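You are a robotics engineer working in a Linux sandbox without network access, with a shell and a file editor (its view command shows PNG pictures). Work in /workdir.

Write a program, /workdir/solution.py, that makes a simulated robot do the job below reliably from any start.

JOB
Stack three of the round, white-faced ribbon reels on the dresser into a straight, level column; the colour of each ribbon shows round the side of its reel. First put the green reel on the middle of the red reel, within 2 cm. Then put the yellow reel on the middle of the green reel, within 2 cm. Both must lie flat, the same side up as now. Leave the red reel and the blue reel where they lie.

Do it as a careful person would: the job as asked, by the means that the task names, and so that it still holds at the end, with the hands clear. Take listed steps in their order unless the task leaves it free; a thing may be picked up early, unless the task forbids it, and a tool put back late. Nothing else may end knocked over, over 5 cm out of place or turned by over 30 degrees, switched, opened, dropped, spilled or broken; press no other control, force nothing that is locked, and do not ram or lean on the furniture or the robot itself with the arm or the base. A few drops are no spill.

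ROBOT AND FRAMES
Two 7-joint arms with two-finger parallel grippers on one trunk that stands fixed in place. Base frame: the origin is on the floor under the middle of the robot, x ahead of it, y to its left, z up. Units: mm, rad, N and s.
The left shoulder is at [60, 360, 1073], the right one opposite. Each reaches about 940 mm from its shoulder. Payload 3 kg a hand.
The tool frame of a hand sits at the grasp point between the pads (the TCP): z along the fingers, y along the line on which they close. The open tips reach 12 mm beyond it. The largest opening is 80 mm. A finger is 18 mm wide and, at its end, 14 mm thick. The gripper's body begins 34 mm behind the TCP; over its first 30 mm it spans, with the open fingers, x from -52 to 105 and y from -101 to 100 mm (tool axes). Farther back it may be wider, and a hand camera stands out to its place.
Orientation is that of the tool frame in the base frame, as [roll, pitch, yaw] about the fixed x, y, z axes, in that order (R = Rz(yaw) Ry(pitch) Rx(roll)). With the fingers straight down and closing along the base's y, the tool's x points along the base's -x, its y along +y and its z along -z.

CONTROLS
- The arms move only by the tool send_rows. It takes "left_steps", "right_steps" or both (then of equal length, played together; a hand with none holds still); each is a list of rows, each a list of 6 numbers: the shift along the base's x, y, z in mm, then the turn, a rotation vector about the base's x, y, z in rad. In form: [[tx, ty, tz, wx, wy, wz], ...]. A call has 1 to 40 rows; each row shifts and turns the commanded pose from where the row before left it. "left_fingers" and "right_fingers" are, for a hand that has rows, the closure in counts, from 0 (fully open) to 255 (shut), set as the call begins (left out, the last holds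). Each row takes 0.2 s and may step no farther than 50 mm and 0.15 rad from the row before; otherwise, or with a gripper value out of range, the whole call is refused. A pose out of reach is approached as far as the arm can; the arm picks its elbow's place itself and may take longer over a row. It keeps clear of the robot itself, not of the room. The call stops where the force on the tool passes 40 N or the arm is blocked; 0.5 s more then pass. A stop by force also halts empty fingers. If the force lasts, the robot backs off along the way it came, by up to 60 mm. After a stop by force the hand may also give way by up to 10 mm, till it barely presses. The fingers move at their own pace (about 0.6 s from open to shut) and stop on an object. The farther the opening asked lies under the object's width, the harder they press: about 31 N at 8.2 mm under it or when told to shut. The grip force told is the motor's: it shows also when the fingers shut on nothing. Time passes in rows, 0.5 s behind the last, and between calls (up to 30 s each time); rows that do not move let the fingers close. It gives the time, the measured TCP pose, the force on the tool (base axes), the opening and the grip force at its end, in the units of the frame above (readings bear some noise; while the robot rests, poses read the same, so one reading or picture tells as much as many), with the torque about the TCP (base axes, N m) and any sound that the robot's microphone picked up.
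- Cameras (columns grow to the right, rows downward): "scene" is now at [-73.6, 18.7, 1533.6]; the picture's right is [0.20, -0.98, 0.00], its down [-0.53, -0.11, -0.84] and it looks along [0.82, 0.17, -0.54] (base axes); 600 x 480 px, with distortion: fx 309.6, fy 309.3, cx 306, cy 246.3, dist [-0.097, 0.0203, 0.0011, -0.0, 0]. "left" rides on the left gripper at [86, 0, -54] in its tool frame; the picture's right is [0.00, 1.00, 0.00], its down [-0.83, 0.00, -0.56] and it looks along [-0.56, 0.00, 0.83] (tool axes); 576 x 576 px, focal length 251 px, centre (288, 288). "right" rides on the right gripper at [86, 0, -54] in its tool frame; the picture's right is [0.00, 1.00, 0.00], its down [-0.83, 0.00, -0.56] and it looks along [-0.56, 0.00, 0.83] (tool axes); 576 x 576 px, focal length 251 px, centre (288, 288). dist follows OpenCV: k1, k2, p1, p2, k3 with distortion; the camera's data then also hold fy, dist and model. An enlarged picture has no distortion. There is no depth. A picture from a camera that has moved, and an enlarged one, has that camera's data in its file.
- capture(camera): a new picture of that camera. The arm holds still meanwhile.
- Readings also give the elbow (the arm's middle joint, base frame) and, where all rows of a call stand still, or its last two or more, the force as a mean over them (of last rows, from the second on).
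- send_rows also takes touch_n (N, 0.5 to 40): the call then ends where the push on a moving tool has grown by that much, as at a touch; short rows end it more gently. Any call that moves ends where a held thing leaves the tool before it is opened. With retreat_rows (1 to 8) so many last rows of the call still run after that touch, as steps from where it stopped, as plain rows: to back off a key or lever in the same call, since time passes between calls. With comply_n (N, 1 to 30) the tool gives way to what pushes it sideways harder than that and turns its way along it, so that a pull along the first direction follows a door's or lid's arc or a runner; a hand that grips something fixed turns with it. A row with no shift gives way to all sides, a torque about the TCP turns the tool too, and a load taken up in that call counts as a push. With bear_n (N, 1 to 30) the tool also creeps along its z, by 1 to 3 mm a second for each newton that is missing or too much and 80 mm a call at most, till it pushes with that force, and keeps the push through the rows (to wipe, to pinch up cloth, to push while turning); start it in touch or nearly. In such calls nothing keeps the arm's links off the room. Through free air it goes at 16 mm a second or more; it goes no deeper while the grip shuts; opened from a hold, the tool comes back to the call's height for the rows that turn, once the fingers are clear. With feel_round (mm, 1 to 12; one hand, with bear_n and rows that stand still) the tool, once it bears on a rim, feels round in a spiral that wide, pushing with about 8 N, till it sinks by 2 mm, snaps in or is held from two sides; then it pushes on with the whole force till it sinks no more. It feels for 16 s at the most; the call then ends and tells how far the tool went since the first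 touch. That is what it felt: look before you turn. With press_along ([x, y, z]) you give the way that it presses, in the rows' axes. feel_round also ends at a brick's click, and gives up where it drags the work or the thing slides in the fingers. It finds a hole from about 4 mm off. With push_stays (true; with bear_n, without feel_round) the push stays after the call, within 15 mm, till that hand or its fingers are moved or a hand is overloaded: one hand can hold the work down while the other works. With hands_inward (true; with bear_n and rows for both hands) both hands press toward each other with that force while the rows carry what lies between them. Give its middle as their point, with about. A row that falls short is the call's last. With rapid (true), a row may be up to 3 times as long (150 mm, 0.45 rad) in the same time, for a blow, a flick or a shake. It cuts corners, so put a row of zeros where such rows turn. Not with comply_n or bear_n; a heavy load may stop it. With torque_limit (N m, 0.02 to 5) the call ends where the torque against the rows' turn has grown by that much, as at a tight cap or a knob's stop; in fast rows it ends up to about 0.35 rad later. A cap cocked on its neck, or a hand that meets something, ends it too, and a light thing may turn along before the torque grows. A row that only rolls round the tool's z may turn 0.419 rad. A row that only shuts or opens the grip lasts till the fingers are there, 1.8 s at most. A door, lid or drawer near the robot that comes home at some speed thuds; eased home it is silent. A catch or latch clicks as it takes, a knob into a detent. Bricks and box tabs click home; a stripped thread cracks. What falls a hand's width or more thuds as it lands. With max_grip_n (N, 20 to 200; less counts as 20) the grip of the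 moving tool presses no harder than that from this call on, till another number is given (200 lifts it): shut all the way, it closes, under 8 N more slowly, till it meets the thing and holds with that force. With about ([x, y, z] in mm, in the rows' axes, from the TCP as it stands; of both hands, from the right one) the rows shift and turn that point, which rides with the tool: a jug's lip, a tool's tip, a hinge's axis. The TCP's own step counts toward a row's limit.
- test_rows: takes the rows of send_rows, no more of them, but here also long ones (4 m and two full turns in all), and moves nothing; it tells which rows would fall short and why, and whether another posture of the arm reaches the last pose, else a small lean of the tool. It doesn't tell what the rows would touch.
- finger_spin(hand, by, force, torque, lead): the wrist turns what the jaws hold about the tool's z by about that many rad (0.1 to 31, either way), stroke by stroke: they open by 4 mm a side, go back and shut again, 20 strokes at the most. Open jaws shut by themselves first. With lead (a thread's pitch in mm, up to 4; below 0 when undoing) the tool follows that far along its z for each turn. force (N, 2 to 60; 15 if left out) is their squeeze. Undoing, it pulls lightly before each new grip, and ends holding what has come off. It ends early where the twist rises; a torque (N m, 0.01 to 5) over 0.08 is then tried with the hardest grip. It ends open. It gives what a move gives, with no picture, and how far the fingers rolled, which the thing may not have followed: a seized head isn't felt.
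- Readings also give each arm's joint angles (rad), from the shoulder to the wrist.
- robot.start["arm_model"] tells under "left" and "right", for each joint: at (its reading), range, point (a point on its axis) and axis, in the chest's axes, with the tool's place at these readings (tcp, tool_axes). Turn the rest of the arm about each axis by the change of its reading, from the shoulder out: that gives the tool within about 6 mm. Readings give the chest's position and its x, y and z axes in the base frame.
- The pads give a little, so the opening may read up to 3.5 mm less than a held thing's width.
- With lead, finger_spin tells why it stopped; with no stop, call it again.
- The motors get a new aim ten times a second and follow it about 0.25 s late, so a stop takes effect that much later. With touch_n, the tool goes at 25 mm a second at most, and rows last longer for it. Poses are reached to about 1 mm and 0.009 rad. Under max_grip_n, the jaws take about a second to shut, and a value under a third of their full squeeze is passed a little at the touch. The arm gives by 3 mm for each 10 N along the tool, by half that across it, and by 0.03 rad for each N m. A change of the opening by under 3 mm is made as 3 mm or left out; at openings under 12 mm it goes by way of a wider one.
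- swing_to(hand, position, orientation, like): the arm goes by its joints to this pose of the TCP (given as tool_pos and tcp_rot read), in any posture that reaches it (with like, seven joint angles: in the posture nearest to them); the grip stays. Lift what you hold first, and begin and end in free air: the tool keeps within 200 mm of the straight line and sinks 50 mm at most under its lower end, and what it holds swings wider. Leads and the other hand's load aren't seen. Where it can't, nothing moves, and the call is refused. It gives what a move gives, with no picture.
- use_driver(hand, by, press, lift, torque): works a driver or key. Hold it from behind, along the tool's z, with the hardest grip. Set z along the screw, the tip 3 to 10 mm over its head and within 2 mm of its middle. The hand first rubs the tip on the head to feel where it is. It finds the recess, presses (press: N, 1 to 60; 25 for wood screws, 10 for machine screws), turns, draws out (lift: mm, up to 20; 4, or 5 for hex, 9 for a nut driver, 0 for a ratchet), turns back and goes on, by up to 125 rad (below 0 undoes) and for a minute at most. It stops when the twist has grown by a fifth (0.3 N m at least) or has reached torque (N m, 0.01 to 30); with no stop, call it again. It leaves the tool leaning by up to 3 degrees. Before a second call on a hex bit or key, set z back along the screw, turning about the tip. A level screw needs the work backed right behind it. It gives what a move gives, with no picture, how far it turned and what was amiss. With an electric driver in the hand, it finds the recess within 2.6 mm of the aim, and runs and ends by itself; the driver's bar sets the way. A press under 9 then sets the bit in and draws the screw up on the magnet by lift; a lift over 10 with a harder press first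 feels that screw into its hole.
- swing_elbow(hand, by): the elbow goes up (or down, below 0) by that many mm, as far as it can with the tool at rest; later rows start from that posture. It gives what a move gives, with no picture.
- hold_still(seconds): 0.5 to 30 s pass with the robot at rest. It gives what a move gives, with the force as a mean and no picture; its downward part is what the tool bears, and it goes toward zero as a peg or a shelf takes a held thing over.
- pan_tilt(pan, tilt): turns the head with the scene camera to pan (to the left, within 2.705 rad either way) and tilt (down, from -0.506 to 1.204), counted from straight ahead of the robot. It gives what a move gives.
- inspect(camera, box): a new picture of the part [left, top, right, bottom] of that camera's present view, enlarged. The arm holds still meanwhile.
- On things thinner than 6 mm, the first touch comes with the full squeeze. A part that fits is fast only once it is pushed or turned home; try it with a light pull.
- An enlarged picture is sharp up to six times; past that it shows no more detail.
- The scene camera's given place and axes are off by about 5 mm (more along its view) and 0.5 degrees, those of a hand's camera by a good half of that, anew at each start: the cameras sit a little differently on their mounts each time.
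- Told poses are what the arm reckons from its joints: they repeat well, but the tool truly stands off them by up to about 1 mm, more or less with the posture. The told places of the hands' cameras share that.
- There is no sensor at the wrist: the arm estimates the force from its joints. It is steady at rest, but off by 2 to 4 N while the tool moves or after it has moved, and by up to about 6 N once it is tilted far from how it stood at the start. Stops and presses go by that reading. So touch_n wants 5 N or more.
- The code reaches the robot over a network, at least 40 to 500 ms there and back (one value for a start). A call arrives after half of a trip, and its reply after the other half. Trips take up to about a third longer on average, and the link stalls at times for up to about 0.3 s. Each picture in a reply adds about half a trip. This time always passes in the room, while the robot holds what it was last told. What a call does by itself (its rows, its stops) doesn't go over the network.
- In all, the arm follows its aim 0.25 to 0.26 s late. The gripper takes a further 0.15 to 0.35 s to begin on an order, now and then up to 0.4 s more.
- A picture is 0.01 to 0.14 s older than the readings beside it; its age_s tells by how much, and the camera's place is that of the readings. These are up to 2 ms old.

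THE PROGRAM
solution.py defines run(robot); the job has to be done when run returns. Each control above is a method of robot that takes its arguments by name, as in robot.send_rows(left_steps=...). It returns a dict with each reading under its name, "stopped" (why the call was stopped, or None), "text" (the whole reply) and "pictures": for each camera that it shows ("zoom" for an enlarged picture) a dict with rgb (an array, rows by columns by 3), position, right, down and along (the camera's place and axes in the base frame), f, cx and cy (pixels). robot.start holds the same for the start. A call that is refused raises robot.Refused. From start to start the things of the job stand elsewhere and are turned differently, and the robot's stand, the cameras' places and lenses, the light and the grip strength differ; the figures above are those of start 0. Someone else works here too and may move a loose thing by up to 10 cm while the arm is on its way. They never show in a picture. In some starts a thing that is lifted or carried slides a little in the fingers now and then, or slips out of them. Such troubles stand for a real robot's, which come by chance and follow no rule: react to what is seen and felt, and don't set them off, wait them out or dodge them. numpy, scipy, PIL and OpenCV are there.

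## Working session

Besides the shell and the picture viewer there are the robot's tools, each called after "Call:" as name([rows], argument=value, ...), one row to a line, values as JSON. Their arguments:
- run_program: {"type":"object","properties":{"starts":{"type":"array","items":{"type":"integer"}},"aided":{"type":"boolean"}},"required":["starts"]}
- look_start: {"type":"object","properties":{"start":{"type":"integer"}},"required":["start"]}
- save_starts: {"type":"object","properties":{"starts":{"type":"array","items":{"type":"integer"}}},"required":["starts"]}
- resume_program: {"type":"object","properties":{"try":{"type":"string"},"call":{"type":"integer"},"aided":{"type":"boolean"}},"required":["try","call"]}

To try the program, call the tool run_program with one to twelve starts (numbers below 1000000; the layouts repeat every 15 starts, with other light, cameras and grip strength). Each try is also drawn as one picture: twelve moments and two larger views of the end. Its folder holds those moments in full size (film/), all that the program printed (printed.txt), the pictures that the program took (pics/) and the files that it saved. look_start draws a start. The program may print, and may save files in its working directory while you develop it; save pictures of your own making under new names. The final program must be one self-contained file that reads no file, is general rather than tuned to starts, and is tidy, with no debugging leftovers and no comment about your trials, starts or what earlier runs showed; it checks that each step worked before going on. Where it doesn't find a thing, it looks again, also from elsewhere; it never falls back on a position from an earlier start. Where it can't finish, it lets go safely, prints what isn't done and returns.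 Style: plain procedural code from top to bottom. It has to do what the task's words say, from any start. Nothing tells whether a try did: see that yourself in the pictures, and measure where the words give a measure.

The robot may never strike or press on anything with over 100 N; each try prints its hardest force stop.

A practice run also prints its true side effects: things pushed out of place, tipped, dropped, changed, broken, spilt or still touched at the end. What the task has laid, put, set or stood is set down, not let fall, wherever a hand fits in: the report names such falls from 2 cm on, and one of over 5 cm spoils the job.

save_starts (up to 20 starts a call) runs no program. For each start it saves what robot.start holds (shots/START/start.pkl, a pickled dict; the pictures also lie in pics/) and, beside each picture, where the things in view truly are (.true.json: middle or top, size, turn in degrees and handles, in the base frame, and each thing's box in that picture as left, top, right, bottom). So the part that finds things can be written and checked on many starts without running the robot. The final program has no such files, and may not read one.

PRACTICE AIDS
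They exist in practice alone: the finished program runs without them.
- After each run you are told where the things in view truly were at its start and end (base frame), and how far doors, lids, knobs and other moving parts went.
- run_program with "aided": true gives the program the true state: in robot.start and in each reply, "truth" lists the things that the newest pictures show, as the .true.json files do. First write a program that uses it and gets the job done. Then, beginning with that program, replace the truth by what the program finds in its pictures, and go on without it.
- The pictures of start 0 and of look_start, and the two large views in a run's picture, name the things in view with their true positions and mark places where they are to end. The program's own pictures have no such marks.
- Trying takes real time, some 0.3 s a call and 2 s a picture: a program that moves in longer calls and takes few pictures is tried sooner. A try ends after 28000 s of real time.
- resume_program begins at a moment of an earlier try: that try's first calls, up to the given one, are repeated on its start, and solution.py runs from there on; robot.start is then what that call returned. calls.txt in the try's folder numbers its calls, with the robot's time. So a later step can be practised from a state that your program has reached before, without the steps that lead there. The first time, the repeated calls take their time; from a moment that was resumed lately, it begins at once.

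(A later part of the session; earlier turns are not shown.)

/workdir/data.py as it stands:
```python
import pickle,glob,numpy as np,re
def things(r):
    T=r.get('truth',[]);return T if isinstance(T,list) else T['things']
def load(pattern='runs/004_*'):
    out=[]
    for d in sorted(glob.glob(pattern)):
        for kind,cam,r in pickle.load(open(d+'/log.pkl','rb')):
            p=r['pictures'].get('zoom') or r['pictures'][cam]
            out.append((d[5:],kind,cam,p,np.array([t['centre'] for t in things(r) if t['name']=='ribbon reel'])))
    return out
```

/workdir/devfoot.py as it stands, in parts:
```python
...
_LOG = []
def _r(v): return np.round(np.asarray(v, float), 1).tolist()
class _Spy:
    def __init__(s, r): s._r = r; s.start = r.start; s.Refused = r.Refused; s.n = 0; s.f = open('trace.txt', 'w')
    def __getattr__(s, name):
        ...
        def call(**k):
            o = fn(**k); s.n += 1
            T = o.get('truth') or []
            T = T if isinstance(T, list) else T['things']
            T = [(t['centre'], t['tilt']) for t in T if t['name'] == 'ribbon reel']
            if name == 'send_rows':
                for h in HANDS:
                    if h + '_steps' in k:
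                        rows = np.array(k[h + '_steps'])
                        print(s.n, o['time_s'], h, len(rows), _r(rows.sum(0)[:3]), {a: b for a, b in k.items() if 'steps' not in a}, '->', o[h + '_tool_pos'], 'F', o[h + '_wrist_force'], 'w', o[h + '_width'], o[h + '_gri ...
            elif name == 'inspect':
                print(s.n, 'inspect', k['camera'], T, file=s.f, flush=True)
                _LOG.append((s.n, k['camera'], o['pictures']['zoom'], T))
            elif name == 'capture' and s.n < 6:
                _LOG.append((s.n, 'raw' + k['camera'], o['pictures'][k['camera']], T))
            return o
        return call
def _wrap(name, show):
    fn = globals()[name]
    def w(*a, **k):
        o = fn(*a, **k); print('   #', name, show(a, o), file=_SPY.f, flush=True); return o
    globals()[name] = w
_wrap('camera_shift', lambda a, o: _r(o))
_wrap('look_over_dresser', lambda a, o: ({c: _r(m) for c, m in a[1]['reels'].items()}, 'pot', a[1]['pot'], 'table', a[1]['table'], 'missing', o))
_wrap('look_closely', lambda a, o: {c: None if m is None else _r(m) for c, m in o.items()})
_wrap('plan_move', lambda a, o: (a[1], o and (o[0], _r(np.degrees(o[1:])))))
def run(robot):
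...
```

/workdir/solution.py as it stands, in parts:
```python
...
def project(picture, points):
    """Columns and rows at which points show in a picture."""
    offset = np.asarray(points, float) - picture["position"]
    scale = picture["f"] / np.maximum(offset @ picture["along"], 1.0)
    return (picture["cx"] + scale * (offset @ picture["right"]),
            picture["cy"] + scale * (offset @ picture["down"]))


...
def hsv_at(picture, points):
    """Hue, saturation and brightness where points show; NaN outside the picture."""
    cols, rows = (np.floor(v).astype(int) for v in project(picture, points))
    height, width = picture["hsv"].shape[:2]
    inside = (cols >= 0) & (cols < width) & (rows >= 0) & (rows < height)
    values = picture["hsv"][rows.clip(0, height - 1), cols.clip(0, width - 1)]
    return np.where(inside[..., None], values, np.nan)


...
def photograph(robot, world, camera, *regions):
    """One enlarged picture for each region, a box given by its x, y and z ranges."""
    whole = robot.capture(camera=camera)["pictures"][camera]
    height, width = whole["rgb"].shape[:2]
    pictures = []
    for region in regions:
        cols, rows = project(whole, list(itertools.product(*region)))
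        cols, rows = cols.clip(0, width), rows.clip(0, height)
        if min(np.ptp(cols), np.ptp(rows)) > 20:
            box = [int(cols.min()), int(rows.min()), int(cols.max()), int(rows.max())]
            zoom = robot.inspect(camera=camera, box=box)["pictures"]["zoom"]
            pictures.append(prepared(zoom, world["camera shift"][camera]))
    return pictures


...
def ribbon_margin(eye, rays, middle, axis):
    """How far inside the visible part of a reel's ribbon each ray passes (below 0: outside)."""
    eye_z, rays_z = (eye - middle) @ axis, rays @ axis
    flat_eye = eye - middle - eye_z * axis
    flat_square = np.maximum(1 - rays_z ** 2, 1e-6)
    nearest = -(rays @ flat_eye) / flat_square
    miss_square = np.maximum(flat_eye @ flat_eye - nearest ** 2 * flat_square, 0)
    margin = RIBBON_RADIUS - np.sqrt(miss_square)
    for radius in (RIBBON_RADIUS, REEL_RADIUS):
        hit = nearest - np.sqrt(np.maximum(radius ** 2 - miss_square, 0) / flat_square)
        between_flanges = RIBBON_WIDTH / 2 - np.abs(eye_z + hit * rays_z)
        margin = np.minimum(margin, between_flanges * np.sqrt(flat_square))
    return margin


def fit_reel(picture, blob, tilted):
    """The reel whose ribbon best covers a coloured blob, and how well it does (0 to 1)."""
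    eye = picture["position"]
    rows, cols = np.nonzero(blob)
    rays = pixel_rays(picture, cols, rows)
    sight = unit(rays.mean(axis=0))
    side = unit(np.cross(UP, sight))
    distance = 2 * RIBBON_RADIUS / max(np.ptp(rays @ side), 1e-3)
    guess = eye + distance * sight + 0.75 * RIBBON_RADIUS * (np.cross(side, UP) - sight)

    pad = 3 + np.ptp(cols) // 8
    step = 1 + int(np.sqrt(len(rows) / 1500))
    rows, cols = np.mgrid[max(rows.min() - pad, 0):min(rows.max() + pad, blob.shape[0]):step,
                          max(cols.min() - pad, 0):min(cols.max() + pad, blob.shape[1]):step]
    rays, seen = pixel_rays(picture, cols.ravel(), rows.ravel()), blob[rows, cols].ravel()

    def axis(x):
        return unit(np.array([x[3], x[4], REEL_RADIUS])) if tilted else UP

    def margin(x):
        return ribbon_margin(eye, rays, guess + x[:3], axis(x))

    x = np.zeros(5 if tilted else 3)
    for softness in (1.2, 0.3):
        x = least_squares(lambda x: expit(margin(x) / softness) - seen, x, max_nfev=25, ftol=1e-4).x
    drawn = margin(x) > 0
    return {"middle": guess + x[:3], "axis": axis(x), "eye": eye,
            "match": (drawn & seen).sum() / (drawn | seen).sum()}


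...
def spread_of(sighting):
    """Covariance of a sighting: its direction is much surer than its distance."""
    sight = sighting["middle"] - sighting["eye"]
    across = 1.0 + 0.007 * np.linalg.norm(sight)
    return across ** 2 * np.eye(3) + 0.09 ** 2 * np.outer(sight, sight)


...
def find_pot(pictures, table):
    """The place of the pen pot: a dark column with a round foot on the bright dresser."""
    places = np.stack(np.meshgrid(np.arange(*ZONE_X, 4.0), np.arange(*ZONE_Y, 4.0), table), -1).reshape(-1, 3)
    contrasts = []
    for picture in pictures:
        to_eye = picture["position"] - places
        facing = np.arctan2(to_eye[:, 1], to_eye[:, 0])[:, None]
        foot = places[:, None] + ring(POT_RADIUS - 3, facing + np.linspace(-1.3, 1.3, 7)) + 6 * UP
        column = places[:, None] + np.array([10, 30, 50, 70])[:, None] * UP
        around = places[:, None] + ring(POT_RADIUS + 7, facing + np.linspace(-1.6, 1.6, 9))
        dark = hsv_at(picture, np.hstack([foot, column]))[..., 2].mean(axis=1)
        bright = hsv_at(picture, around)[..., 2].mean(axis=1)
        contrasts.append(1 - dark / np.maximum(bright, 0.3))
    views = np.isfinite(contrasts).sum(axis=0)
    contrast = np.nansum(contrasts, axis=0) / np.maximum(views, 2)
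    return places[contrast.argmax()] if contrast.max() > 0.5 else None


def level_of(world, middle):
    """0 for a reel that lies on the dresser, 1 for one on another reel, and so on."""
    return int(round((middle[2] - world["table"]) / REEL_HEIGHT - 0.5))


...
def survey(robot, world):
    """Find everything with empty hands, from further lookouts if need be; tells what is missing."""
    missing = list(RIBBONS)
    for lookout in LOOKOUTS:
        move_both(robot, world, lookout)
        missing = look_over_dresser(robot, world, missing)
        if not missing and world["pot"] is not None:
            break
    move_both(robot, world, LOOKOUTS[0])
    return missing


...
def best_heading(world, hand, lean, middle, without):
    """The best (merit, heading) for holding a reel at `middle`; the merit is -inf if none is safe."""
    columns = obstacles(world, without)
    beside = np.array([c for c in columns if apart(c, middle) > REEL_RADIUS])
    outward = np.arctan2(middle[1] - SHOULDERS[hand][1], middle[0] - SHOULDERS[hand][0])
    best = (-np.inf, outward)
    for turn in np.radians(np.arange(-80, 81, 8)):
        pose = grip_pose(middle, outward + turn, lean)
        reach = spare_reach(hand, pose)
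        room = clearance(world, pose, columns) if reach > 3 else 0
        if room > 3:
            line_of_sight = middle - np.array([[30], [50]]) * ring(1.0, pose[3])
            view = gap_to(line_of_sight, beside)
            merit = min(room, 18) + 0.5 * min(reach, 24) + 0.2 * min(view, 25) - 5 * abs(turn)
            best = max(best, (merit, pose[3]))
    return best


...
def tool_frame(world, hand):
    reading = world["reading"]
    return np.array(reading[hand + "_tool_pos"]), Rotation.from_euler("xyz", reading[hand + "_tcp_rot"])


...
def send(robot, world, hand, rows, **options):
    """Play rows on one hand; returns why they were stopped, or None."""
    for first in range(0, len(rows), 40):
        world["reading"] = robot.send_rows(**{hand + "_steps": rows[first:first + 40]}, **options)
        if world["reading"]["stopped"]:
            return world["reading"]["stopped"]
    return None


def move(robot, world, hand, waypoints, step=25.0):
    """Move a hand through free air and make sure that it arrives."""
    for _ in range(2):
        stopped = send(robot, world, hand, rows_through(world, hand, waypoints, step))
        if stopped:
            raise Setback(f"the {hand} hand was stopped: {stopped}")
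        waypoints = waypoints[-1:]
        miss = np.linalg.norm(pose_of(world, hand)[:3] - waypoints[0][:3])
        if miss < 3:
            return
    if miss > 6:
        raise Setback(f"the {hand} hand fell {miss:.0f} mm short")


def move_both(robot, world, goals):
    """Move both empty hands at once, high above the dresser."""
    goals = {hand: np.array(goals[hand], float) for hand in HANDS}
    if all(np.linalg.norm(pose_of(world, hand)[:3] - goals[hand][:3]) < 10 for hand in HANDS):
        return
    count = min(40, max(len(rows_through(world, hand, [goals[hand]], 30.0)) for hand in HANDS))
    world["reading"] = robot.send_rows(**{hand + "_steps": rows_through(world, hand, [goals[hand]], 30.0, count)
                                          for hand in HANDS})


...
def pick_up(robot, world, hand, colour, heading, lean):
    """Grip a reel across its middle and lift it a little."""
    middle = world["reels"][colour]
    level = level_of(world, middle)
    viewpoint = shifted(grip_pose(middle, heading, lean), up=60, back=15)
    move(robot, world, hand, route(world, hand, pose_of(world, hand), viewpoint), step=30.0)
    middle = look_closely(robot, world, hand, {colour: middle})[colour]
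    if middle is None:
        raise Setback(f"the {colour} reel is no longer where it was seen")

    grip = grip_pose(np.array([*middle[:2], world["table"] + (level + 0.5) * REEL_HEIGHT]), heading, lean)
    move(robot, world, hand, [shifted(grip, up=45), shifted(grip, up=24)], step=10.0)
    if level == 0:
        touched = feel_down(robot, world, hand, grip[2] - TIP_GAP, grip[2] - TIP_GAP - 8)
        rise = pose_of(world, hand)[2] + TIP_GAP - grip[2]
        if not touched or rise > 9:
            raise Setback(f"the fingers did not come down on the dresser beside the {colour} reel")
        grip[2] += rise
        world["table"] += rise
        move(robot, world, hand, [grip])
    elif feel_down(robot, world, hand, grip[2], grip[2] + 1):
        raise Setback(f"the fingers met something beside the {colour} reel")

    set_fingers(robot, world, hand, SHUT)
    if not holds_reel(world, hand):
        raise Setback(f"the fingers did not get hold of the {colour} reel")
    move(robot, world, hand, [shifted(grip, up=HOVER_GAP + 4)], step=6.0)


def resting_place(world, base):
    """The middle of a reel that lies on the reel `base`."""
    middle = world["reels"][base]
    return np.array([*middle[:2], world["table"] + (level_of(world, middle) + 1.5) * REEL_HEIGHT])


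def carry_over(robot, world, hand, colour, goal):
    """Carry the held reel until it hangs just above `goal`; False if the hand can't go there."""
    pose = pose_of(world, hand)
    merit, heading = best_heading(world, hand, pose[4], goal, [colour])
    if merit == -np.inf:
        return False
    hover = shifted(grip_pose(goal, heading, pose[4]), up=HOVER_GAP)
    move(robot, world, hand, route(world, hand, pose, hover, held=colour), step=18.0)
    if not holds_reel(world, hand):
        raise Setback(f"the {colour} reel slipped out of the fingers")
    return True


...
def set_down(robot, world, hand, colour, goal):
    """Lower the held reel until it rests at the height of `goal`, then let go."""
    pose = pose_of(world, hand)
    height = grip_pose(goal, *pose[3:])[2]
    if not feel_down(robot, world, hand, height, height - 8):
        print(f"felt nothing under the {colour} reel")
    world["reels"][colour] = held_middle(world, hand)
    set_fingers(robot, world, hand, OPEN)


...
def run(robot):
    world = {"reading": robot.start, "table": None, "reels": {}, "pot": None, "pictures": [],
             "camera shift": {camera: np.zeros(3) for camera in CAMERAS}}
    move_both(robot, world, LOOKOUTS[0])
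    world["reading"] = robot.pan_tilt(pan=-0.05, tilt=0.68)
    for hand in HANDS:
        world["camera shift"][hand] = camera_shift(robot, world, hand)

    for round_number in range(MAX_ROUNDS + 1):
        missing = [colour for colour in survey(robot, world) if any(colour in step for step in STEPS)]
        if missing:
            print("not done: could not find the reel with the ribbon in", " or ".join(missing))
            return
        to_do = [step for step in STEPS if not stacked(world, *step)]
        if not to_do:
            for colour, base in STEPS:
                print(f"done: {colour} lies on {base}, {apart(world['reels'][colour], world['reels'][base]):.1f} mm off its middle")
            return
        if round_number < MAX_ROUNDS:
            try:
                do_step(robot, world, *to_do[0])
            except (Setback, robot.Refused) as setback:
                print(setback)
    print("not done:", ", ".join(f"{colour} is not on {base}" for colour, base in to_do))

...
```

```bash
cd /workdir && sed -n 306,380p main.py; cat runs/005_start0/trace.txt | cut -c1-330
```

```text
def look_closely(robot, world, hand, expected, within=25.0):
    """Measure reels ({colour: expected middle}) in one enlarged picture of a hand's camera."""
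    middles = np.array(list(expected.values()))
    margin = np.array([40.0, 40.0, 16.0])
    region = list(zip(middles.min(axis=0) - margin, middles.max(axis=0) + margin))
    pictures = photograph(robot, world, hand, region)
    found = {}
    for colour, middle in expected.items():
        near = [s for picture in pictures for s in sightings(picture, colour)
                if np.linalg.norm(s["middle"] - middle) < within]
        found[colour] = max(near, key=lambda s: s["match"])["middle"] if near else None
    return found


# ---------------------------------------------------------------- planning

def box_points(boxes, spacing=14.0):
    """Points spread over the faces of boxes."""
    points = []
    for box in boxes:
        ticks = [np.linspace(a, b, int(abs(b - a) / spacing) + 2) for a, b in box]
        points += [p for p in itertools.product(*ticks) if any(v in ends for v, ends in zip(p, box))]
    return np.array(points)


FINGER_POINTS, BODY_POINTS = box_points(FINGER_BOXES, 7.0), box_points(BODY_BOXES)


def rotation_of(pose):
    return Rotation.from_euler("ZY", [pose[3], -pose[4]]) * FINGERS_DOWN


def grip_offset(heading, lean):
    """From a reel's middle to the TCP that holds it with the finger tips just above its foot."""
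    tips_below_tcp = 12 * np.cos(lean) + 9 * np.sin(lean)
    return ring(-4 * np.sin(lean), np.array(heading)) + (tips_below_tcp + TIP_GAP - REEL_HEIGHT / 2) * UP


def grip_pose(middle, heading, lean):
    return np.array([*(middle + grip_offset(heading, lean)), heading, lean])


def shifted(pose, up=0.0, back=0.0):
    return pose + [-back * np.cos(pose[3]), -back * np.sin(pose[3]), up, 0, 0]


def spare_reach(hand, pose):
    """How far the arm is from being fully stretched."""
    along = rotation_of(pose).apply(UP)
    to_shoulder = SHOULDERS[hand] - (pose[:3] - WRIST_TO_TCP * along)
    sideways = unit(to_shoulder - (to_shoulder @ along) * along)
    return SHOULDER_TO_WRIST - np.linalg.norm(to_shoulder - WRIST_OFFSET * sideways)


def obstacles(world, without=()):
    """What stands on the dresser, as upright cylinders: x, y, radius and top."""
    columns = [(*middle[:2], REEL_RADIUS, middle[2] + REEL_HEIGHT / 2)
               for colour, middle in world["reels"].items() if colour not in without]
    if world["pot"] is not None:
        columns.append((*world["pot"][:2], PENS_RADIUS, world["table"] + PENS_HEIGHT))
    return np.array(columns)


def gap_to(points, columns):
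    """The least distance of points from cylinders."""
    beside = np.linalg.norm(points[:, None, :2] - columns[:, :2], axis=2) - columns[:, 2]
    above = points[:, None, 2] - columns[:, 3]
    return np.hypot(beside.clip(0), above.clip(0)).min()


def clearance(world, pose, columns):
    """The open hand's least distance from the obstacles, the dresser and the wall behind it."""
    rotation = rotation_of(pose)
1 2.8 left 11 [-105.4, -29.1, 6.3] {} -> [489.5, 320.6, 1150.1] F [0.1, 1.0, -1.7] w 80.0 0.1 elb [-60.2, 396.0, 1374.9] None []
1 2.8 right 11 [-54.1, -295.3, 13.2] {} -> [490.3, -378.9, 1149.8] F [0.3, 1.8, -0.1] w 80.0 0.2 elb [-64.9, -431.2, 1365.9] None []
   # camera_shift [0.5, 0.2, 0.8]
   # camera_shift [5.0, -4.3, -4.6]
6 inspect scene [([767.0, 254.0, 869.0], 0), ([764.0, 140.0, 869.0], 0), ([839.0, -32.0, 869.0], 0)]
7 inspect scene [([767.0, 254.0, 869.0], 0), ([764.0, 140.0, 869.0], 0), ([839.0, -32.0, 869.0], 0)]
9 inspect left [([767.0, 254.0, 869.0], 0), ([764.0, 140.0, 869.0], 0), ([839.0, -32.0, 869.0], 0)]
10 inspect left [([767.0, 254.0, 869.0], 0), ([764.0, 140.0, 869.0], 0), ([839.0, -32.0, 869.0], 0)]
12 inspect right [([767.0, 254.0, 869.0], 0), ([764.0, 140.0, 869.0], 0), ([839.0, -32.0, 869.0], 0)]
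13 inspect right [([767.0, 254.0, 869.0], 0), ([764.0, 140.0, 869.0], 0), ([839.0, -32.0, 869.0], 0)]
   # look_over_dresser ({'red': [761.0, 143.5, 869.9], 'yellow': [839.0, -28.2, 868.7], 'green': [764.4, 256.7, 872.2], 'blue': [852.5, -152.9, 867.6]}, 'pot', array([916.        , 108.        , 860.28653479]), 'table', np.float64(860.2865347935879), 'missing', [])
   # plan_move ('green', ('left', [18.0, -8.3]))
14 10.4 left 13 [258.7, -61.1, -210.5] {} -> [749.1, 259.5, 940.2] F [1.0, -0.4, -0.2] w 80.0 0.0 elb [272.1, 318.0, 1317.8] None []
16 inspect left [([767.0, 254.0, 869.0], 0), ([764.0, 140.0, 869.0], 0), ([839.0, -32.0, 869.0], 0)]
   # look_closely {'green': [769.1, 254.2, 867.3]}
17 12.6 left 6 [18.8, -5.1, -39.2] {} -> [768.3, 254.6, 901.3] F [-0.9, 0.7, 0.4] w 80.0 0.0 elb [299.1, 313.0, 1291.1] None []
18 16.7 left 19 [0.0, 0.0, -34.8] {'touch_n': 6} -> [768.0, 254.3, 874.6] F [-0.1, -0.9, 1.1] w 80.0 0.0 elb [309.0, 311.8, 1279.0] stopped in row 17 (left hand): the force on the tool changed by as much as was asked; the commanded pose now lies on the row's line, as far along as the tool got []
19 17.5 left 1 [-0.1, 0.1, 2.5] {} -> [767.8, 254.5, 876.6] F [0.4, -0.1, 0.1] w 80.0 0.1 elb [308.0, 312.0, 1280.0] None []
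20 20.3 left 6 [0.0, 0.0, 0.0] {'left_fingers': 255, 'max_grip_n': 22} -> [767.7, 254.4, 876.6] F [0.2, 0.1, 0.2] w 58.6 19.4 elb [308.0, 311.0, 1279.9] None []
21 22.2 left 4 [0.2, -0.0, 18.5] {} -> [768.0, 254.2, 895.2] F [0.8, 1.3, -1.6] w 58.9 16.8 elb [301.0, 311.0, 1288.0] None []
22 24.9 left 9 [-8.2, -110.3, 13.9] {} -> [760.0, 145.1, 908.4] F [-0.9, 0.1, -0.2] w 31.9 0.2 elb [298.0, 282.0, 1282.9] stopped in row 9 (left hand): the held thing left the tool; the commanded pose is now the measured one []
23 27.3 left 6 [0.0, 0.0, 0.0] {'left_fingers': 0, 'max_grip_n': 22} -> [760.1, 144.9, 908.5] F [-1.0, -0.1, 0.4] w 79.5 0.1 elb [298.0, 282.0, 1282.9] None []
24 28.7 left 4 [0.0, 0.0, 36.9] {} -> [759.9, 145.0, 945.6] F [0.3, 0.4, -0.8] w 79.5 0.2 elb [285.1, 285.9, 1298.0] None []
25 32.4 left 15 [-269.9, 175.0, 204.4] {} -> [489.2, 320.6, 1149.6] F [-0.3, 0.6, -0.7] w 79.5 0.1 elb [-60.9, 393.0, 1375.0] None []
27 inspect scene [([749.0, 162.0, 881.0], 25), ([758.0, 118.0, 869.0], 0), ([839.0, -32.0, 869.0], 0)]
28 inspect scene [([749.0, 162.0, 881.0], 25), ([758.0, 118.0, 869.0], 0), ([839.0, -32.0, 869.0], 0)]
30 inspect left [([749.0, 162.0, 881.0], 25), ([758.0, 118.0, 869.0], 0), ([839.0, -32.0, 869.0], 0)]
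31 inspect left [([749.0, 162.0, 881.0], 25), ([758.0, 118.0, 869.0], 0), ([839.0, -32.0, 869.0], 0)]
33 inspect right [([749.0, 162.0, 881.0], 25), ([758.0, 118.0, 869.0], 0), ([839.0, -32.0, 869.0], 0)]
34 inspect right [([749.0, 162.0, 881.0], 25), ([758.0, 118.0, 869.0], 0), ([839.0, -32.0, 869.0], 0)]
   # look_over_dresser ({'red': [751.4, 119.1, 869.5], 'yellow': [839.2, -28.0, 868.6], 'green': [764.4, 256.7, 872.2], 'blue': [852.8, -152.7, 867.3]}, 'pot', array([916.        , 108.        , 860.40616886]), 'table', np.float64(860.4061688550837), 'missing', ['green'])
35 37.2 left 7 [50.8, -130.6, -49.6] {} -> [540.3, 188.9, 1099.9] F [-0.5, -0.1, -1.3] w 79.5 0.2 elb [33.0, 333.0, 1397.0] None []
35 37.2 right 7 [49.9, 179.2, -49.5] {} -> [539.8, -199.8, 1100.0] F [-0.2, 0.8, 0.1] w 80.0 0.0 elb [37.0, -354.1, 1398.9] None []
37 inspect scene [([749.0, 162.0, 881.0], 25), ([758.0, 118.0, 869.0], 0), ([839.0, -32.0, 869.0], 0), ([850.0, -155.0, 869.0], 0)]
38 inspect scene [([749.0, 162.0, 881.0], 25), ([758.0, 118.0, 869.0], 0), ([839.0, -32.0, 869.0], 0), ([850.0, -155.0, 869.0], 0)]
40 inspect left [([749.0, 162.0, 881.0], 25), ([758.0, 118.0, 869.0], 0), ([839.0, -32.0, 869.0], 0), ([850.0, -155.0, 869.0], 0)]
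41 inspect left [([749.0, 162.0, 881.0], 25), ([758.0, 118.0, 869.0], 0), ([839.0, -32.0, 869.0], 0), ([850.0, -155.0, 869.0], 0)]
43 inspect right [([749.0, 162.0, 881.0], 25), ([758.0, 118.0, 869.0], 0), ([839.0, -32.0, 869.0], 0), ([850.0, -155.0, 869.0], 0)]
44 inspect right [([749.0, 162.0, 881.0], 25), ([758.0, 118.0, 869.0], 0), ([839.0, -32.0, 869.0], 0), ([850.0, -155.0, 869.0], 0)]
   # look_over_dresser ({'red': [751.4, 119.1, 869.5], 'yellow': [839.2, -28.0, 868.6], 'green': [764.4, 256.7, 872.2], 'blue': [852.8, -152.7, 867.3]}, 'pot', array([916.        , 108.        , 860.40616886]), 'table', np.float64(860.4061688550837), 'missing', ['green'])
45 42.0 left 10 [79.7, 141.1, 20.1] {} -> [620.7, 330.5, 1119.7] F [-0.6, 0.4, -1.0] w 79.5 0.0 elb [114.9, 363.0, 1394.8] None []
45 42.0 right 10 [80.2, -220.2, 20.0] {} -> [619.4, -420.1, 1119.4] F [0.4, 1.8, 0.3] w 80.0 0.0 elb [121.1, -379.9, 1393.0] None []
47 inspect scene [([749.0, 162.0, 881.0], 25), ([758.0, 118.0, 869.0], 0), ([839.0, -32.0, 869.0], 0), ([850.0, -155.0, 869.0], 0)]
48 inspect scene [([749.0, 162.0, 881.0], 25), ([758.0, 118.0, 869.0], 0), ([839.0, -32.0, 869.0], 0), ([850.0, -155.0, 869.0], 0)]
50 inspect left [([749.0, 162.0, 881.0], 25), ([758.0, 118.0, 869.0], 0), ([839.0, -32.0, 869.0], 0), ([850.0, -155.0, 869.0], 0)]
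51 inspect left [([749.0, 162.0, 881.0], 25), ([758.0, 118.0, 869.0], 0), ([839.0, -32.0, 869.0], 0), ([850.0, -155.0, 869.0], 0)]
53 inspect right [([749.0, 162.0, 881.0], 25), ([758.0, 118.0, 869.0], 0), ([839.0, -32.0, 869.0], 0), ([850.0, -155.0, 869.0], 0)]
54 inspect right [([749.0, 162.0, 881.0], 25), ([758.0, 118.0, 869.0], 0), ([839.0, -32.0, 869.0], 0), ([850.0, -155.0, 869.0], 0)]
   # look_over_dresser ({'red': [751.4, 119.1, 869.5], 'yellow': [839.2, -28.0, 868.6], 'green': [764.4, 256.7, 872.2], 'blue': [852.8, -152.7, 867.3]}, 'pot', array([912.        , 108.        , 860.40616886]), 'table', np.float64(860.4061688550837), 'missing', ['green'])
55 46.5 left 6 [-130.7, -10.5, 30.3] {} -> [491.1, 319.1, 1150.1] F [0.5, 1.6, -0.9] w 79.5 0.0 elb [-60.2, 362.9, 1377.0] None []
55 46.5 right 6 [-129.4, 40.1, 30.6] {} -> [490.7, -380.5, 1150.6] F [0.6, 1.1, -0.3] w 80.0 0.1 elb [-62.0, -396.9, 1374.0] None []
```

View /workdir/start0/pics/000_scene.png

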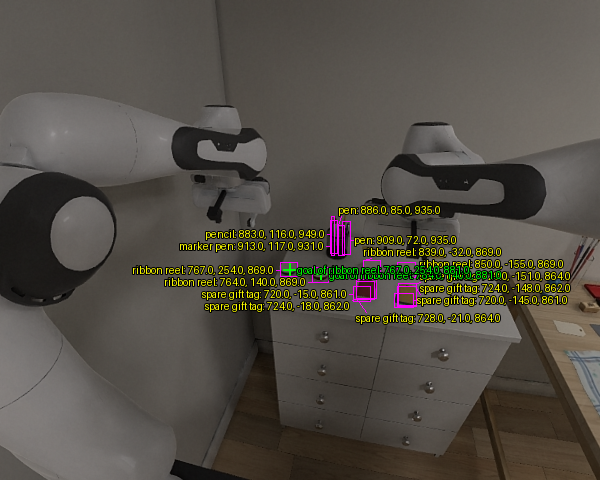

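View /workdir/m.png

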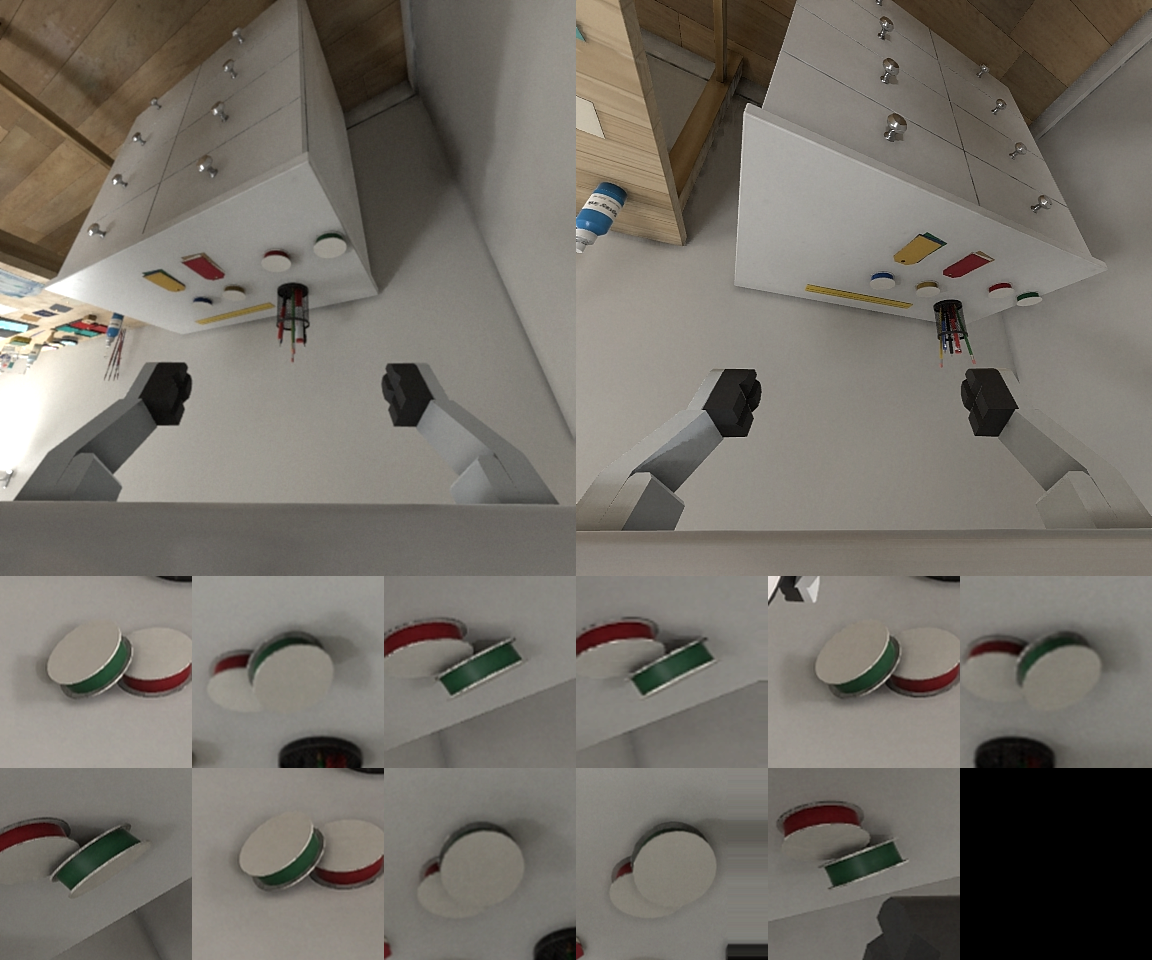

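```bash
cd /workdir && ls runs/005_start0 runs/005_start0/pics runs/006_start0 runs/006_start0/pics | head -120; cat runs/006_start0/printed.txt | cut -c1-250 | head -40; cat solution.py | head -60
```

```text
runs/005_start0:
calls.txt
film
film.png
log.pkl
pics
printed.txt
solution.py
trace.txt

runs/005_start0/pics:
000_left.json
000_left.png
000_right.json
000_right.png
000_scene.json
000_scene.png
003_left.json
003_left.png
004_right.json
004_right.png
005_scene.json
005_scene.png
006_zoom.json
006_zoom.png
007_zoom.json
007_zoom.png
008_left.json
008_left.png
009_zoom.json
009_zoom.png
010_zoom.json
010_zoom.png
011_right.json
011_right.png
012_zoom.json
012_zoom.png
013_zoom.json
013_zoom.png
016_left.json
016_left.png
017_zoom.json
017_zoom.png
031_scene.json
031_scene.png
032_zoom.json
032_zoom.png
033_zoom.json
033_zoom.png
034_left.json
034_left.png
035_zoom.json
035_zoom.png
036_zoom.json
036_zoom.png
037_right.json
037_right.png
038_zoom.json
038_zoom.png
039_zoom.json
039_zoom.png
041_scene.json
041_scene.png
042_zoom.json
042_zoom.png
043_zoom.json
043_zoom.png
044_left.json
044_left.png
045_zoom.json
045_zoom.png
046_zoom.json
046_zoom.png
047_right.json
047_right.png
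048_zoom.json
048_zoom.png
049_zoom.json
049_zoom.png
051_scene.json
051_scene.png
052_zoom.json
052_zoom.png
053_zoom.json
053_zoom.png
054_left.json
054_left.png
055_zoom.json
055_zoom.png
056_zoom.json
056_zoom.png
057_right.json
057_right.png
058_zoom.json
058_zoom.png
059_zoom.json
059_zoom.png

runs/006_start0:
calls.txt
film
film.png
pics
printed.txt
solution.py

runs/006_start0/pics:
027_zoom.json
027_zoom.png
029_zoom.json
029_zoom.png
031_zoom.json
031_zoom.png
033_zoom.json
033_zoom.png
035_zoom.json
035_zoom.png
038_zoom.json
038_zoom.png
040_zoom.json
22.2 [768.0, 254.1, 895.3] 58.9 17.6 None [([767.0, 254.0, 887.0], 1), ([764.0, 140.0, 869.0], 0)]
23.2 [767.8, 254.2, 906.8] 58.9 17.1 None [([767.0, 254.0, 899.0], 1), ([764.0, 140.0, 869.0], 0)]
24.2 [767.3, 241.0, 907.0] 58.9 17.1 None [([766.0, 241.0, 899.0], 1), ([764.0, 140.0, 869.0], 0)]
25.3 [765.8, 226.2, 907.7] 58.9 17.3 None [([765.0, 226.0, 899.0], 1), ([764.0, 140.0, 869.0], 0)]
26.3 [764.9, 213.2, 908.0] 58.9 16.8 None [([764.0, 212.0, 899.0], 1), ([764.0, 140.0, 869.0], 0)]
27.3 [763.8, 198.9, 908.3] 58.9 16.6 None [([763.0, 198.0, 900.0], 1), ([764.0, 140.0, 869.0], 0)]
28.4 [763.2, 185.0, 907.9] 58.6 16.2 None [([763.0, 185.0, 887.0], 1), ([764.0, 140.0, 869.0], 0)]
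29.4 [762.7, 171.2, 909.1] 58.3 17.9 None [([761.0, 170.0, 887.0], 1), ([764.0, 140.0, 869.0], 0)]
30.6 [760.4, 156.4, 909.2] 58.3 17.9 None [([760.0, 156.0, 888.0], 1), ([764.0, 140.0, 869.0], 0)]
31.5 [760.3, 142.8, 909.3] 58.3 18.3 None [([759.0, 142.0, 888.0], 1), ([764.0, 140.0, 869.0], 0)]
"""Stack the green ribbon reel on the red one, then the yellow reel on the green one.

Units are mm and rad in the base frame. A hand's pose is the array
[x, y, z, heading, lean]: the fingers close along a level line and lean from
straight down toward the heading. A reel that is gripped and set down with the
same lean stays level, and the lean gives the arm the reach that it needs.

The dict `world` holds what is known so far: the robot's last reading, the
dresser's height, the middles of the reels and the place of the pen pot.
"""
import itertools

import cv2
import numpy as np
from scipy.optimize import least_squares
from scipy.spatial.transform import Rotation
from scipy.special import expit

# The job: (reel, the reel it goes on), in order.
STEPS = [("green", "red"), ("yellow", "green")]
STACK_TOLERANCE = 9.0
MAX_ROUNDS = 12

# The things on the dresser.
REEL_RADIUS, REEL_HEIGHT = 30.0, 18.0
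RIBBON_RADIUS, RIBBON_WIDTH = 26.0, 15.0
# Hue, spread of the hue (degrees) and least saturation of each ribbon.
RIBBONS = {"red": (355, 20, 0.24), "yellow": (42, 18, 0.25),
           "green": (140, 40, 0.10), "blue": (215, 25, 0.25)}
POT_RADIUS, PENS_RADIUS, PENS_HEIGHT = 40.0, 48.0, 180.0
FLAT_THINGS_HEIGHT = 4.0

# The space ahead of the robot that the cameras search.
ZONE_X, ZONE_Y, ZONE_Z = (540, 1000), (-480, 360), (750, 990)

# The robot.
HANDS = ("left", "right")
CAMERAS = ("scene", *HANDS)
SHOULDERS = {"left": np.array([60.0, 360.0, 1073.0]), "right": np.array([60.0, -360.0, 1073.0])}
SHOULDER_TO_WRIST, WRIST_OFFSET, WRIST_TO_TCP = 719.0, 88.0, 207.0
FINGERS_DOWN = Rotation.from_matrix(np.diag([-1.0, 1.0, -1.0]))
# Boxes (x, y and z ranges in tool axes) that enclose the open hand.
FINGER_BOXES = [((-10, 10), (side * 38, side * 56), (-8, 12)) for side in (1, -1)]
BODY_BOXES = [((-12, 12), (side * 38, side * 68), (-37, -12)) for side in (1, -1)] + [
    ((-24, 24), (-102, 102), (-70, -35)), ((-32, 32), (-102, 102), (-105, -70)),
    ((-54, -30), (-45, 45), (-88, -50)), ((-55, 55), (-90, 90), (-270, -105)),
    ((75, 98), (-16, 16), (-90, -55)), ((98, 112), (-16, 16), (-90, -74))]
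# Corners of an open pad as the hand's camera sees it: innermost and foremost.
PAD_INNER_CORNER, PAD_FRONT_CORNER = (-7.0, 0.0, 10.5), (8.0, 0.0, 10.5)
# Poses from which both hands look over the dresser; the first is where they rest.
LOOKOUTS = [{"left": (490, 320, 1150, -0.5, 0.5), "right": (490, -380, 1150, 0.45, 0.5)},
            {"left": (540, 190, 1100, -0.1, 0.4), "right": (540, -200, 1100, 0.1, 0.4)},
            {"left": (620, 330, 1120, -0.9, 0.3), "right": (620, -420, 1120, 0.9, 0.3)}]
LEANS = np.radians([10, 14, 18, 21, 24, 27, 30, 32])
TIP_GAP = 2.5
HOVER_GAP = 14.0
GRIP_FORCE, TOUCH_FORCE = 22, 6
OPEN, SHUT = 0, 255
UP = np.array([0.0, 0.0, 1.0])
```

```bash
cd /workdir && cp main.py main_v1.py && cat > main.py <<'EOF'
"""Stack the green ribbon reel on the red one, then the yellow reel on the green one.

Units are mm and rad in the base frame. A hand's pose is the array
[x, y, z, heading, lean]: the fingers close along a level line and lean from
straight down toward the heading. A reel that is gripped and set down with the
same lean stays level, and the lean gives the arm the reach that it needs.

The dict `world` holds what is known so far: the robot's last reading, the
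dresser's height, the reels' middles and axes, and the place of the pen pot.
After every move the dresser is looked at anew, and the next move follows from
what is seen.
"""
import itertools

import cv2
import numpy as np
from scipy.optimize import least_squares
from scipy.spatial.transform import Rotation
from scipy.special import expit

# The job: (reel, the reel it goes on), in order.
STEPS = [("green", "red"), ("yellow", "green")]
STACK_TOLERANCE = 9.0
MAX_ROUNDS = 14

# The things on the dresser.
REEL_RADIUS, REEL_HEIGHT = 30.0, 18.0
RIBBON_RADIUS, RIBBON_WIDTH = 26.0, 15.0
# Hue, spread of the hue (degrees) and least saturation of each ribbon.
RIBBONS = {"red": (355, 20, 0.24), "yellow": (42, 18, 0.25),
           "green": (140, 40, 0.10), "blue": (215, 25, 0.25)}
POT_RADIUS, PENS_RADIUS, PENS_HEIGHT = 40.0, 48.0, 180.0
FLAT_THINGS_HEIGHT = 4.0
# A reel whose axis is tilted by more than this leans on something.
LEANING = np.radians(12)

# The space ahead of the robot that the cameras search.
ZONE_X, ZONE_Y, ZONE_Z = (540, 1000), (-480, 360), (750, 990)

# The robot.
HANDS = ("left", "right")
CAMERAS = ("scene", *HANDS)
OPEN, SHUT = 0, 255
SHOULDERS = {"left": np.array([60.0, 360.0, 1073.0]), "right": np.array([60.0, -360.0, 1073.0])}
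SHOULDER_TO_WRIST, WRIST_OFFSET, WRIST_TO_TCP = 719.0, 88.0, 207.0
EASY_REACH = 820.0
FINGERS_DOWN = Rotation.from_matrix(np.diag([-1.0, 1.0, -1.0]))
# Boxes (x, y and z ranges in tool axes) that enclose the fingers and the rest of the hand.
FINGER_BOXES = {
    OPEN: [box for side in (1, -1) for box in (((-10, 10), (side * 32, side * 56), (-8, 12)),
                                               ((-12, 12), (side * 38, side * 68), (-37, -12)))],
    SHUT: [((-10, 10), (-16, 16), (-8, 12)), ((-12, 12), (-28, 28), (-37, -12))]}
BODY_BOXES = [((-24, 24), (-102, 102), (-70, -35)), ((-32, 32), (-102, 102), (-105, -70)),
              ((-54, -30), (-45, 45), (-88, -50)), ((-55, 55), (-90, 90), (-270, -105)),
              ((75, 98), (-16, 16), (-90, -55)), ((98, 112), (-16, 16), (-90, -74))]
# Poses from which both hands look over the dresser; the first is where they rest.
LOOKOUTS = [{"left": (490, 320, 1150, -0.5, 0.5), "right": (490, -380, 1150, 0.45, 0.5)},
            {"left": (540, 190, 1100, -0.1, 0.4), "right": (540, -200, 1100, 0.1, 0.4)},
            {"left": (620, 330, 1120, -0.9, 0.3), "right": (620, -420, 1120, 0.9, 0.3)}]
LEANS = np.radians([10, 14, 18, 21, 24, 27, 30, 32])
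# The finger tips stay TIP_GAP above a gripped reel's foot; a carried reel stays
# CARRY_GAP above the dresser and HOVER_GAP above other reels.
TIP_GAP, CARRY_GAP, HOVER_GAP = 2.5, 24.0, 18.0
GRIP_FORCE, TOUCH_FORCE, DRAW_FORCE = 22, 6, 6
UP = np.array([0.0, 0.0, 1.0])


class Setback(Exception):
    """A move did not go as planned; the dresser has to be looked at anew."""


# ---------------------------------------------------------------- pictures

def unit(vectors):
    return vectors / np.linalg.norm(vectors, axis=-1, keepdims=True)


def project(picture, points):
    """Columns and rows at which points show in a picture."""
    offset = np.asarray(points, float) - picture["position"]
    scale = picture["f"] / np.maximum(offset @ picture["along"], 1.0)
    return (picture["cx"] + scale * (offset @ picture["right"]),
            picture["cy"] + scale * (offset @ picture["down"]))


def pixel_rays(picture, cols, rows):
    x = (cols + 0.5 - picture["cx"]) / picture["f"]
    y = (rows + 0.5 - picture["cy"]) / picture["f"]
    return unit(picture["along"] + x[:, None] * picture["right"] + y[:, None] * picture["down"])


def hsv_at(picture, points):
    """Hue, saturation and brightness where points show; NaN outside the picture."""
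    cols, rows = (np.floor(v).astype(int) for v in project(picture, points))
    height, width = picture["hsv"].shape[:2]
    inside = (cols >= 0) & (cols < width) & (rows >= 0) & (rows < height)
    values = picture["hsv"][rows.clip(0, height - 1), cols.clip(0, width - 1)]
    return np.where(inside[..., None], values, np.nan)


def with_hsv(picture):
    """The picture with hue, saturation and brightness added, balanced to its brighter half."""
    rgb = cv2.GaussianBlur(picture["rgb"].astype(np.float32), (0, 0), 1.0)
    pixels = rgb[::4, ::4].reshape(-1, 3)
    light = pixels.sum(axis=1)
    white = np.maximum(np.median(pixels[light >= np.median(light)], axis=0), 1)
    return dict(picture, hsv=cv2.cvtColor(rgb / white, cv2.COLOR_RGB2HSV))


def photograph(robot, camera, *regions):
    """One enlarged picture for each region, a box given by its x, y and z ranges."""
    whole = robot.capture(camera=camera)["pictures"][camera]
    height, width = whole["rgb"].shape[:2]
    pictures = []
    for region in regions:
        cols, rows = project(whole, list(itertools.product(*region)))
        cols, rows = cols.clip(0, width), rows.clip(0, height)
        if min(np.ptp(cols), np.ptp(rows)) > 20:
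            box = [int(cols.min()), int(rows.min()), int(cols.max()), int(rows.max())]
            pictures.append(with_hsv(robot.inspect(camera=camera, box=box)["pictures"]["zoom"]))
    return pictures


# ---------------------------------------------------------------- finding things

def ribbon_margin(eye, rays, middle, axis):
    """How far inside the visible part of a reel's ribbon each ray passes (below 0: outside)."""
    eye_z, rays_z = (eye - middle) @ axis, rays @ axis
    flat_eye = eye - middle - eye_z * axis
    flat_square = np.maximum(1 - rays_z ** 2, 1e-6)
    nearest = -(rays @ flat_eye) / flat_square
    miss_square = np.maximum(flat_eye @ flat_eye - nearest ** 2 * flat_square, 0)
    margin = RIBBON_RADIUS - np.sqrt(miss_square)
    for radius in (RIBBON_RADIUS, REEL_RADIUS):
        hit = nearest - np.sqrt(np.maximum(radius ** 2 - miss_square, 0) / flat_square)
        between_flanges = RIBBON_WIDTH / 2 - np.abs(eye_z + hit * rays_z)
        margin = np.minimum(margin, between_flanges * np.sqrt(flat_square))
    return margin


def fit_reel(picture, blob, tilted):
    """The reel whose ribbon best covers a coloured blob, and how well it does (0 to 1)."""
    eye = picture["position"]
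    rows, cols = np.nonzero(blob)
    rays = pixel_rays(picture, cols, rows)
    sight = unit(rays.mean(axis=0))
    side = unit(np.cross(UP, sight))
    distance = 2 * RIBBON_RADIUS / max(np.ptp(rays @ side), 1e-3)
    guess = eye + distance * sight + 0.75 * RIBBON_RADIUS * (np.cross(side, UP) - sight)

    pad = 3 + np.ptp(cols) // 8
    step = 1 + int(np.sqrt(len(rows) / 1500))
    rows, cols = np.mgrid[max(rows.min() - pad, 0):min(rows.max() + pad, blob.shape[0]):step,
                          max(cols.min() - pad, 0):min(cols.max() + pad, blob.shape[1]):step]
    rays, seen = pixel_rays(picture, cols.ravel(), rows.ravel()), blob[rows, cols].ravel()

    def axis(x):
        return unit(np.array([x[3], x[4], REEL_RADIUS])) if tilted else UP

    def margin(x):
        return ribbon_margin(eye, rays, guess + x[:3], axis(x))

    x = np.zeros(5 if tilted else 3)
    for softness in (1.2, 0.3):
        x = least_squares(lambda x: expit(margin(x) / softness) - seen, x, max_nfev=25, ftol=1e-4).x
    drawn = margin(x) > 0
    return {"middle": guess + x[:3], "axis": axis(x), "eye": eye,
            "match": (drawn & seen).sum() / (drawn | seen).sum()}


def leans(axis):
    return axis[2] < np.cos(LEANING)


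def sightings(picture, colour):
    """All blobs of a ribbon's colour that have the shape of a ribbon on a flat or leaning reel."""
    hue, spread, palest = RIBBONS[colour]
    hues, saturation, brightness = cv2.split(picture["hsv"])
    mask = (np.abs((hues - hue + 180) % 360 - 180) < spread) & (saturation > palest) & (brightness > 0.06)
    count, labels, stats, _ = cv2.connectedComponentsWithStats(mask.astype(np.uint8), connectivity=4)
    found = []
    for label in range(1, count):
        left, top, width, height, area = stats[label]
        cut_off = min(left, top) == 0 or left + width == mask.shape[1] or top + height == mask.shape[0]
        if cut_off or area < 60 or width < 18:
            continue
        blob = labels == label
        if np.median(saturation[blob]) < palest + 0.1:
            continue
        reel = fit_reel(picture, blob, tilted=False)
        if reel["match"] < 0.88:
            tilted = fit_reel(picture, blob, tilted=True)
            if leans(tilted["axis"]) and tilted["match"] > max(reel["match"] + 0.08, 0.82):
                reel = tilted
        if reel["match"] > 0.7:
            found.append(reel)
    return found


def spread_of(sighting):
    """Covariance of a sighting: its direction is much surer than its distance."""
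    sight = sighting["middle"] - sighting["eye"]
    across = 1.0 + 0.007 * np.linalg.norm(sight)
    return across ** 2 * np.eye(3) + 0.09 ** 2 * np.outer(sight, sight)


def agree(one, other):
    gap = one["middle"] - other["middle"]
    return gap @ np.linalg.solve(spread_of(one) + spread_of(other), gap) < 3.5 ** 2


def triangulate_reel(pictures, colour, heights):
    """A reel's (middle, axis) from the sightings that agree best; None if they don't pin it down."""
    seen = [s for picture in pictures for s in sightings(picture, colour)]
    best, best_support = None, 0.15
    for anchor in seen:
        group = [s for s in seen if agree(anchor, s)]
        weights = [np.linalg.inv(spread_of(s)) for s in group]
        spread = np.linalg.inv(sum(weights))
        middle = spread @ sum(w @ s["middle"] for w, s in zip(weights, group))
        in_zone = all(low < v < high for v, (low, high) in zip(middle, (ZONE_X, ZONE_Y, heights)))
        support = sum(s["match"] - 0.7 for s in group)
        if in_zone and np.trace(spread) < 18 ** 2 and support > best_support:
            best, best_support = (middle, unit(np.median([s["axis"] for s in group], axis=0))), support
    return best


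def ring(radius, angles):
    return radius * np.stack([np.cos(angles), np.sin(angles), np.zeros_like(angles)], axis=-1)


def zone_grid(spacing, height):
    ticks = np.arange(*ZONE_X, spacing), np.arange(*ZONE_Y, spacing), height
    return np.stack(np.meshgrid(*ticks), axis=-1).reshape(-1, 3)


def find_pot(pictures, table):
    """The place of the pen pot: a dark column with a round foot on the bright dresser."""
    places = zone_grid(4.0, table)
    contrasts = []
    for picture in pictures:
        to_eye = picture["position"] - places
        facing = np.arctan2(to_eye[:, 1], to_eye[:, 0])[:, None]
        foot = places[:, None] + ring(POT_RADIUS - 3, facing + np.linspace(-1.3, 1.3, 7)) + 6 * UP
        column = places[:, None] + np.array([10, 30, 50, 70])[:, None] * UP
        around = places[:, None] + ring(POT_RADIUS + 7, facing + np.linspace(-1.6, 1.6, 9))
        dark = hsv_at(picture, np.hstack([foot, column]))[..., 2].mean(axis=1)
        bright = hsv_at(picture, around)[..., 2].mean(axis=1)
        contrasts.append(1 - dark / np.maximum(bright, 0.3))
    views = np.isfinite(contrasts).sum(axis=0)
    contrast = np.nansum(contrasts, axis=0) / np.maximum(views, 2)
    return places[contrast.argmax()] if contrast.max() > 0.5 else None


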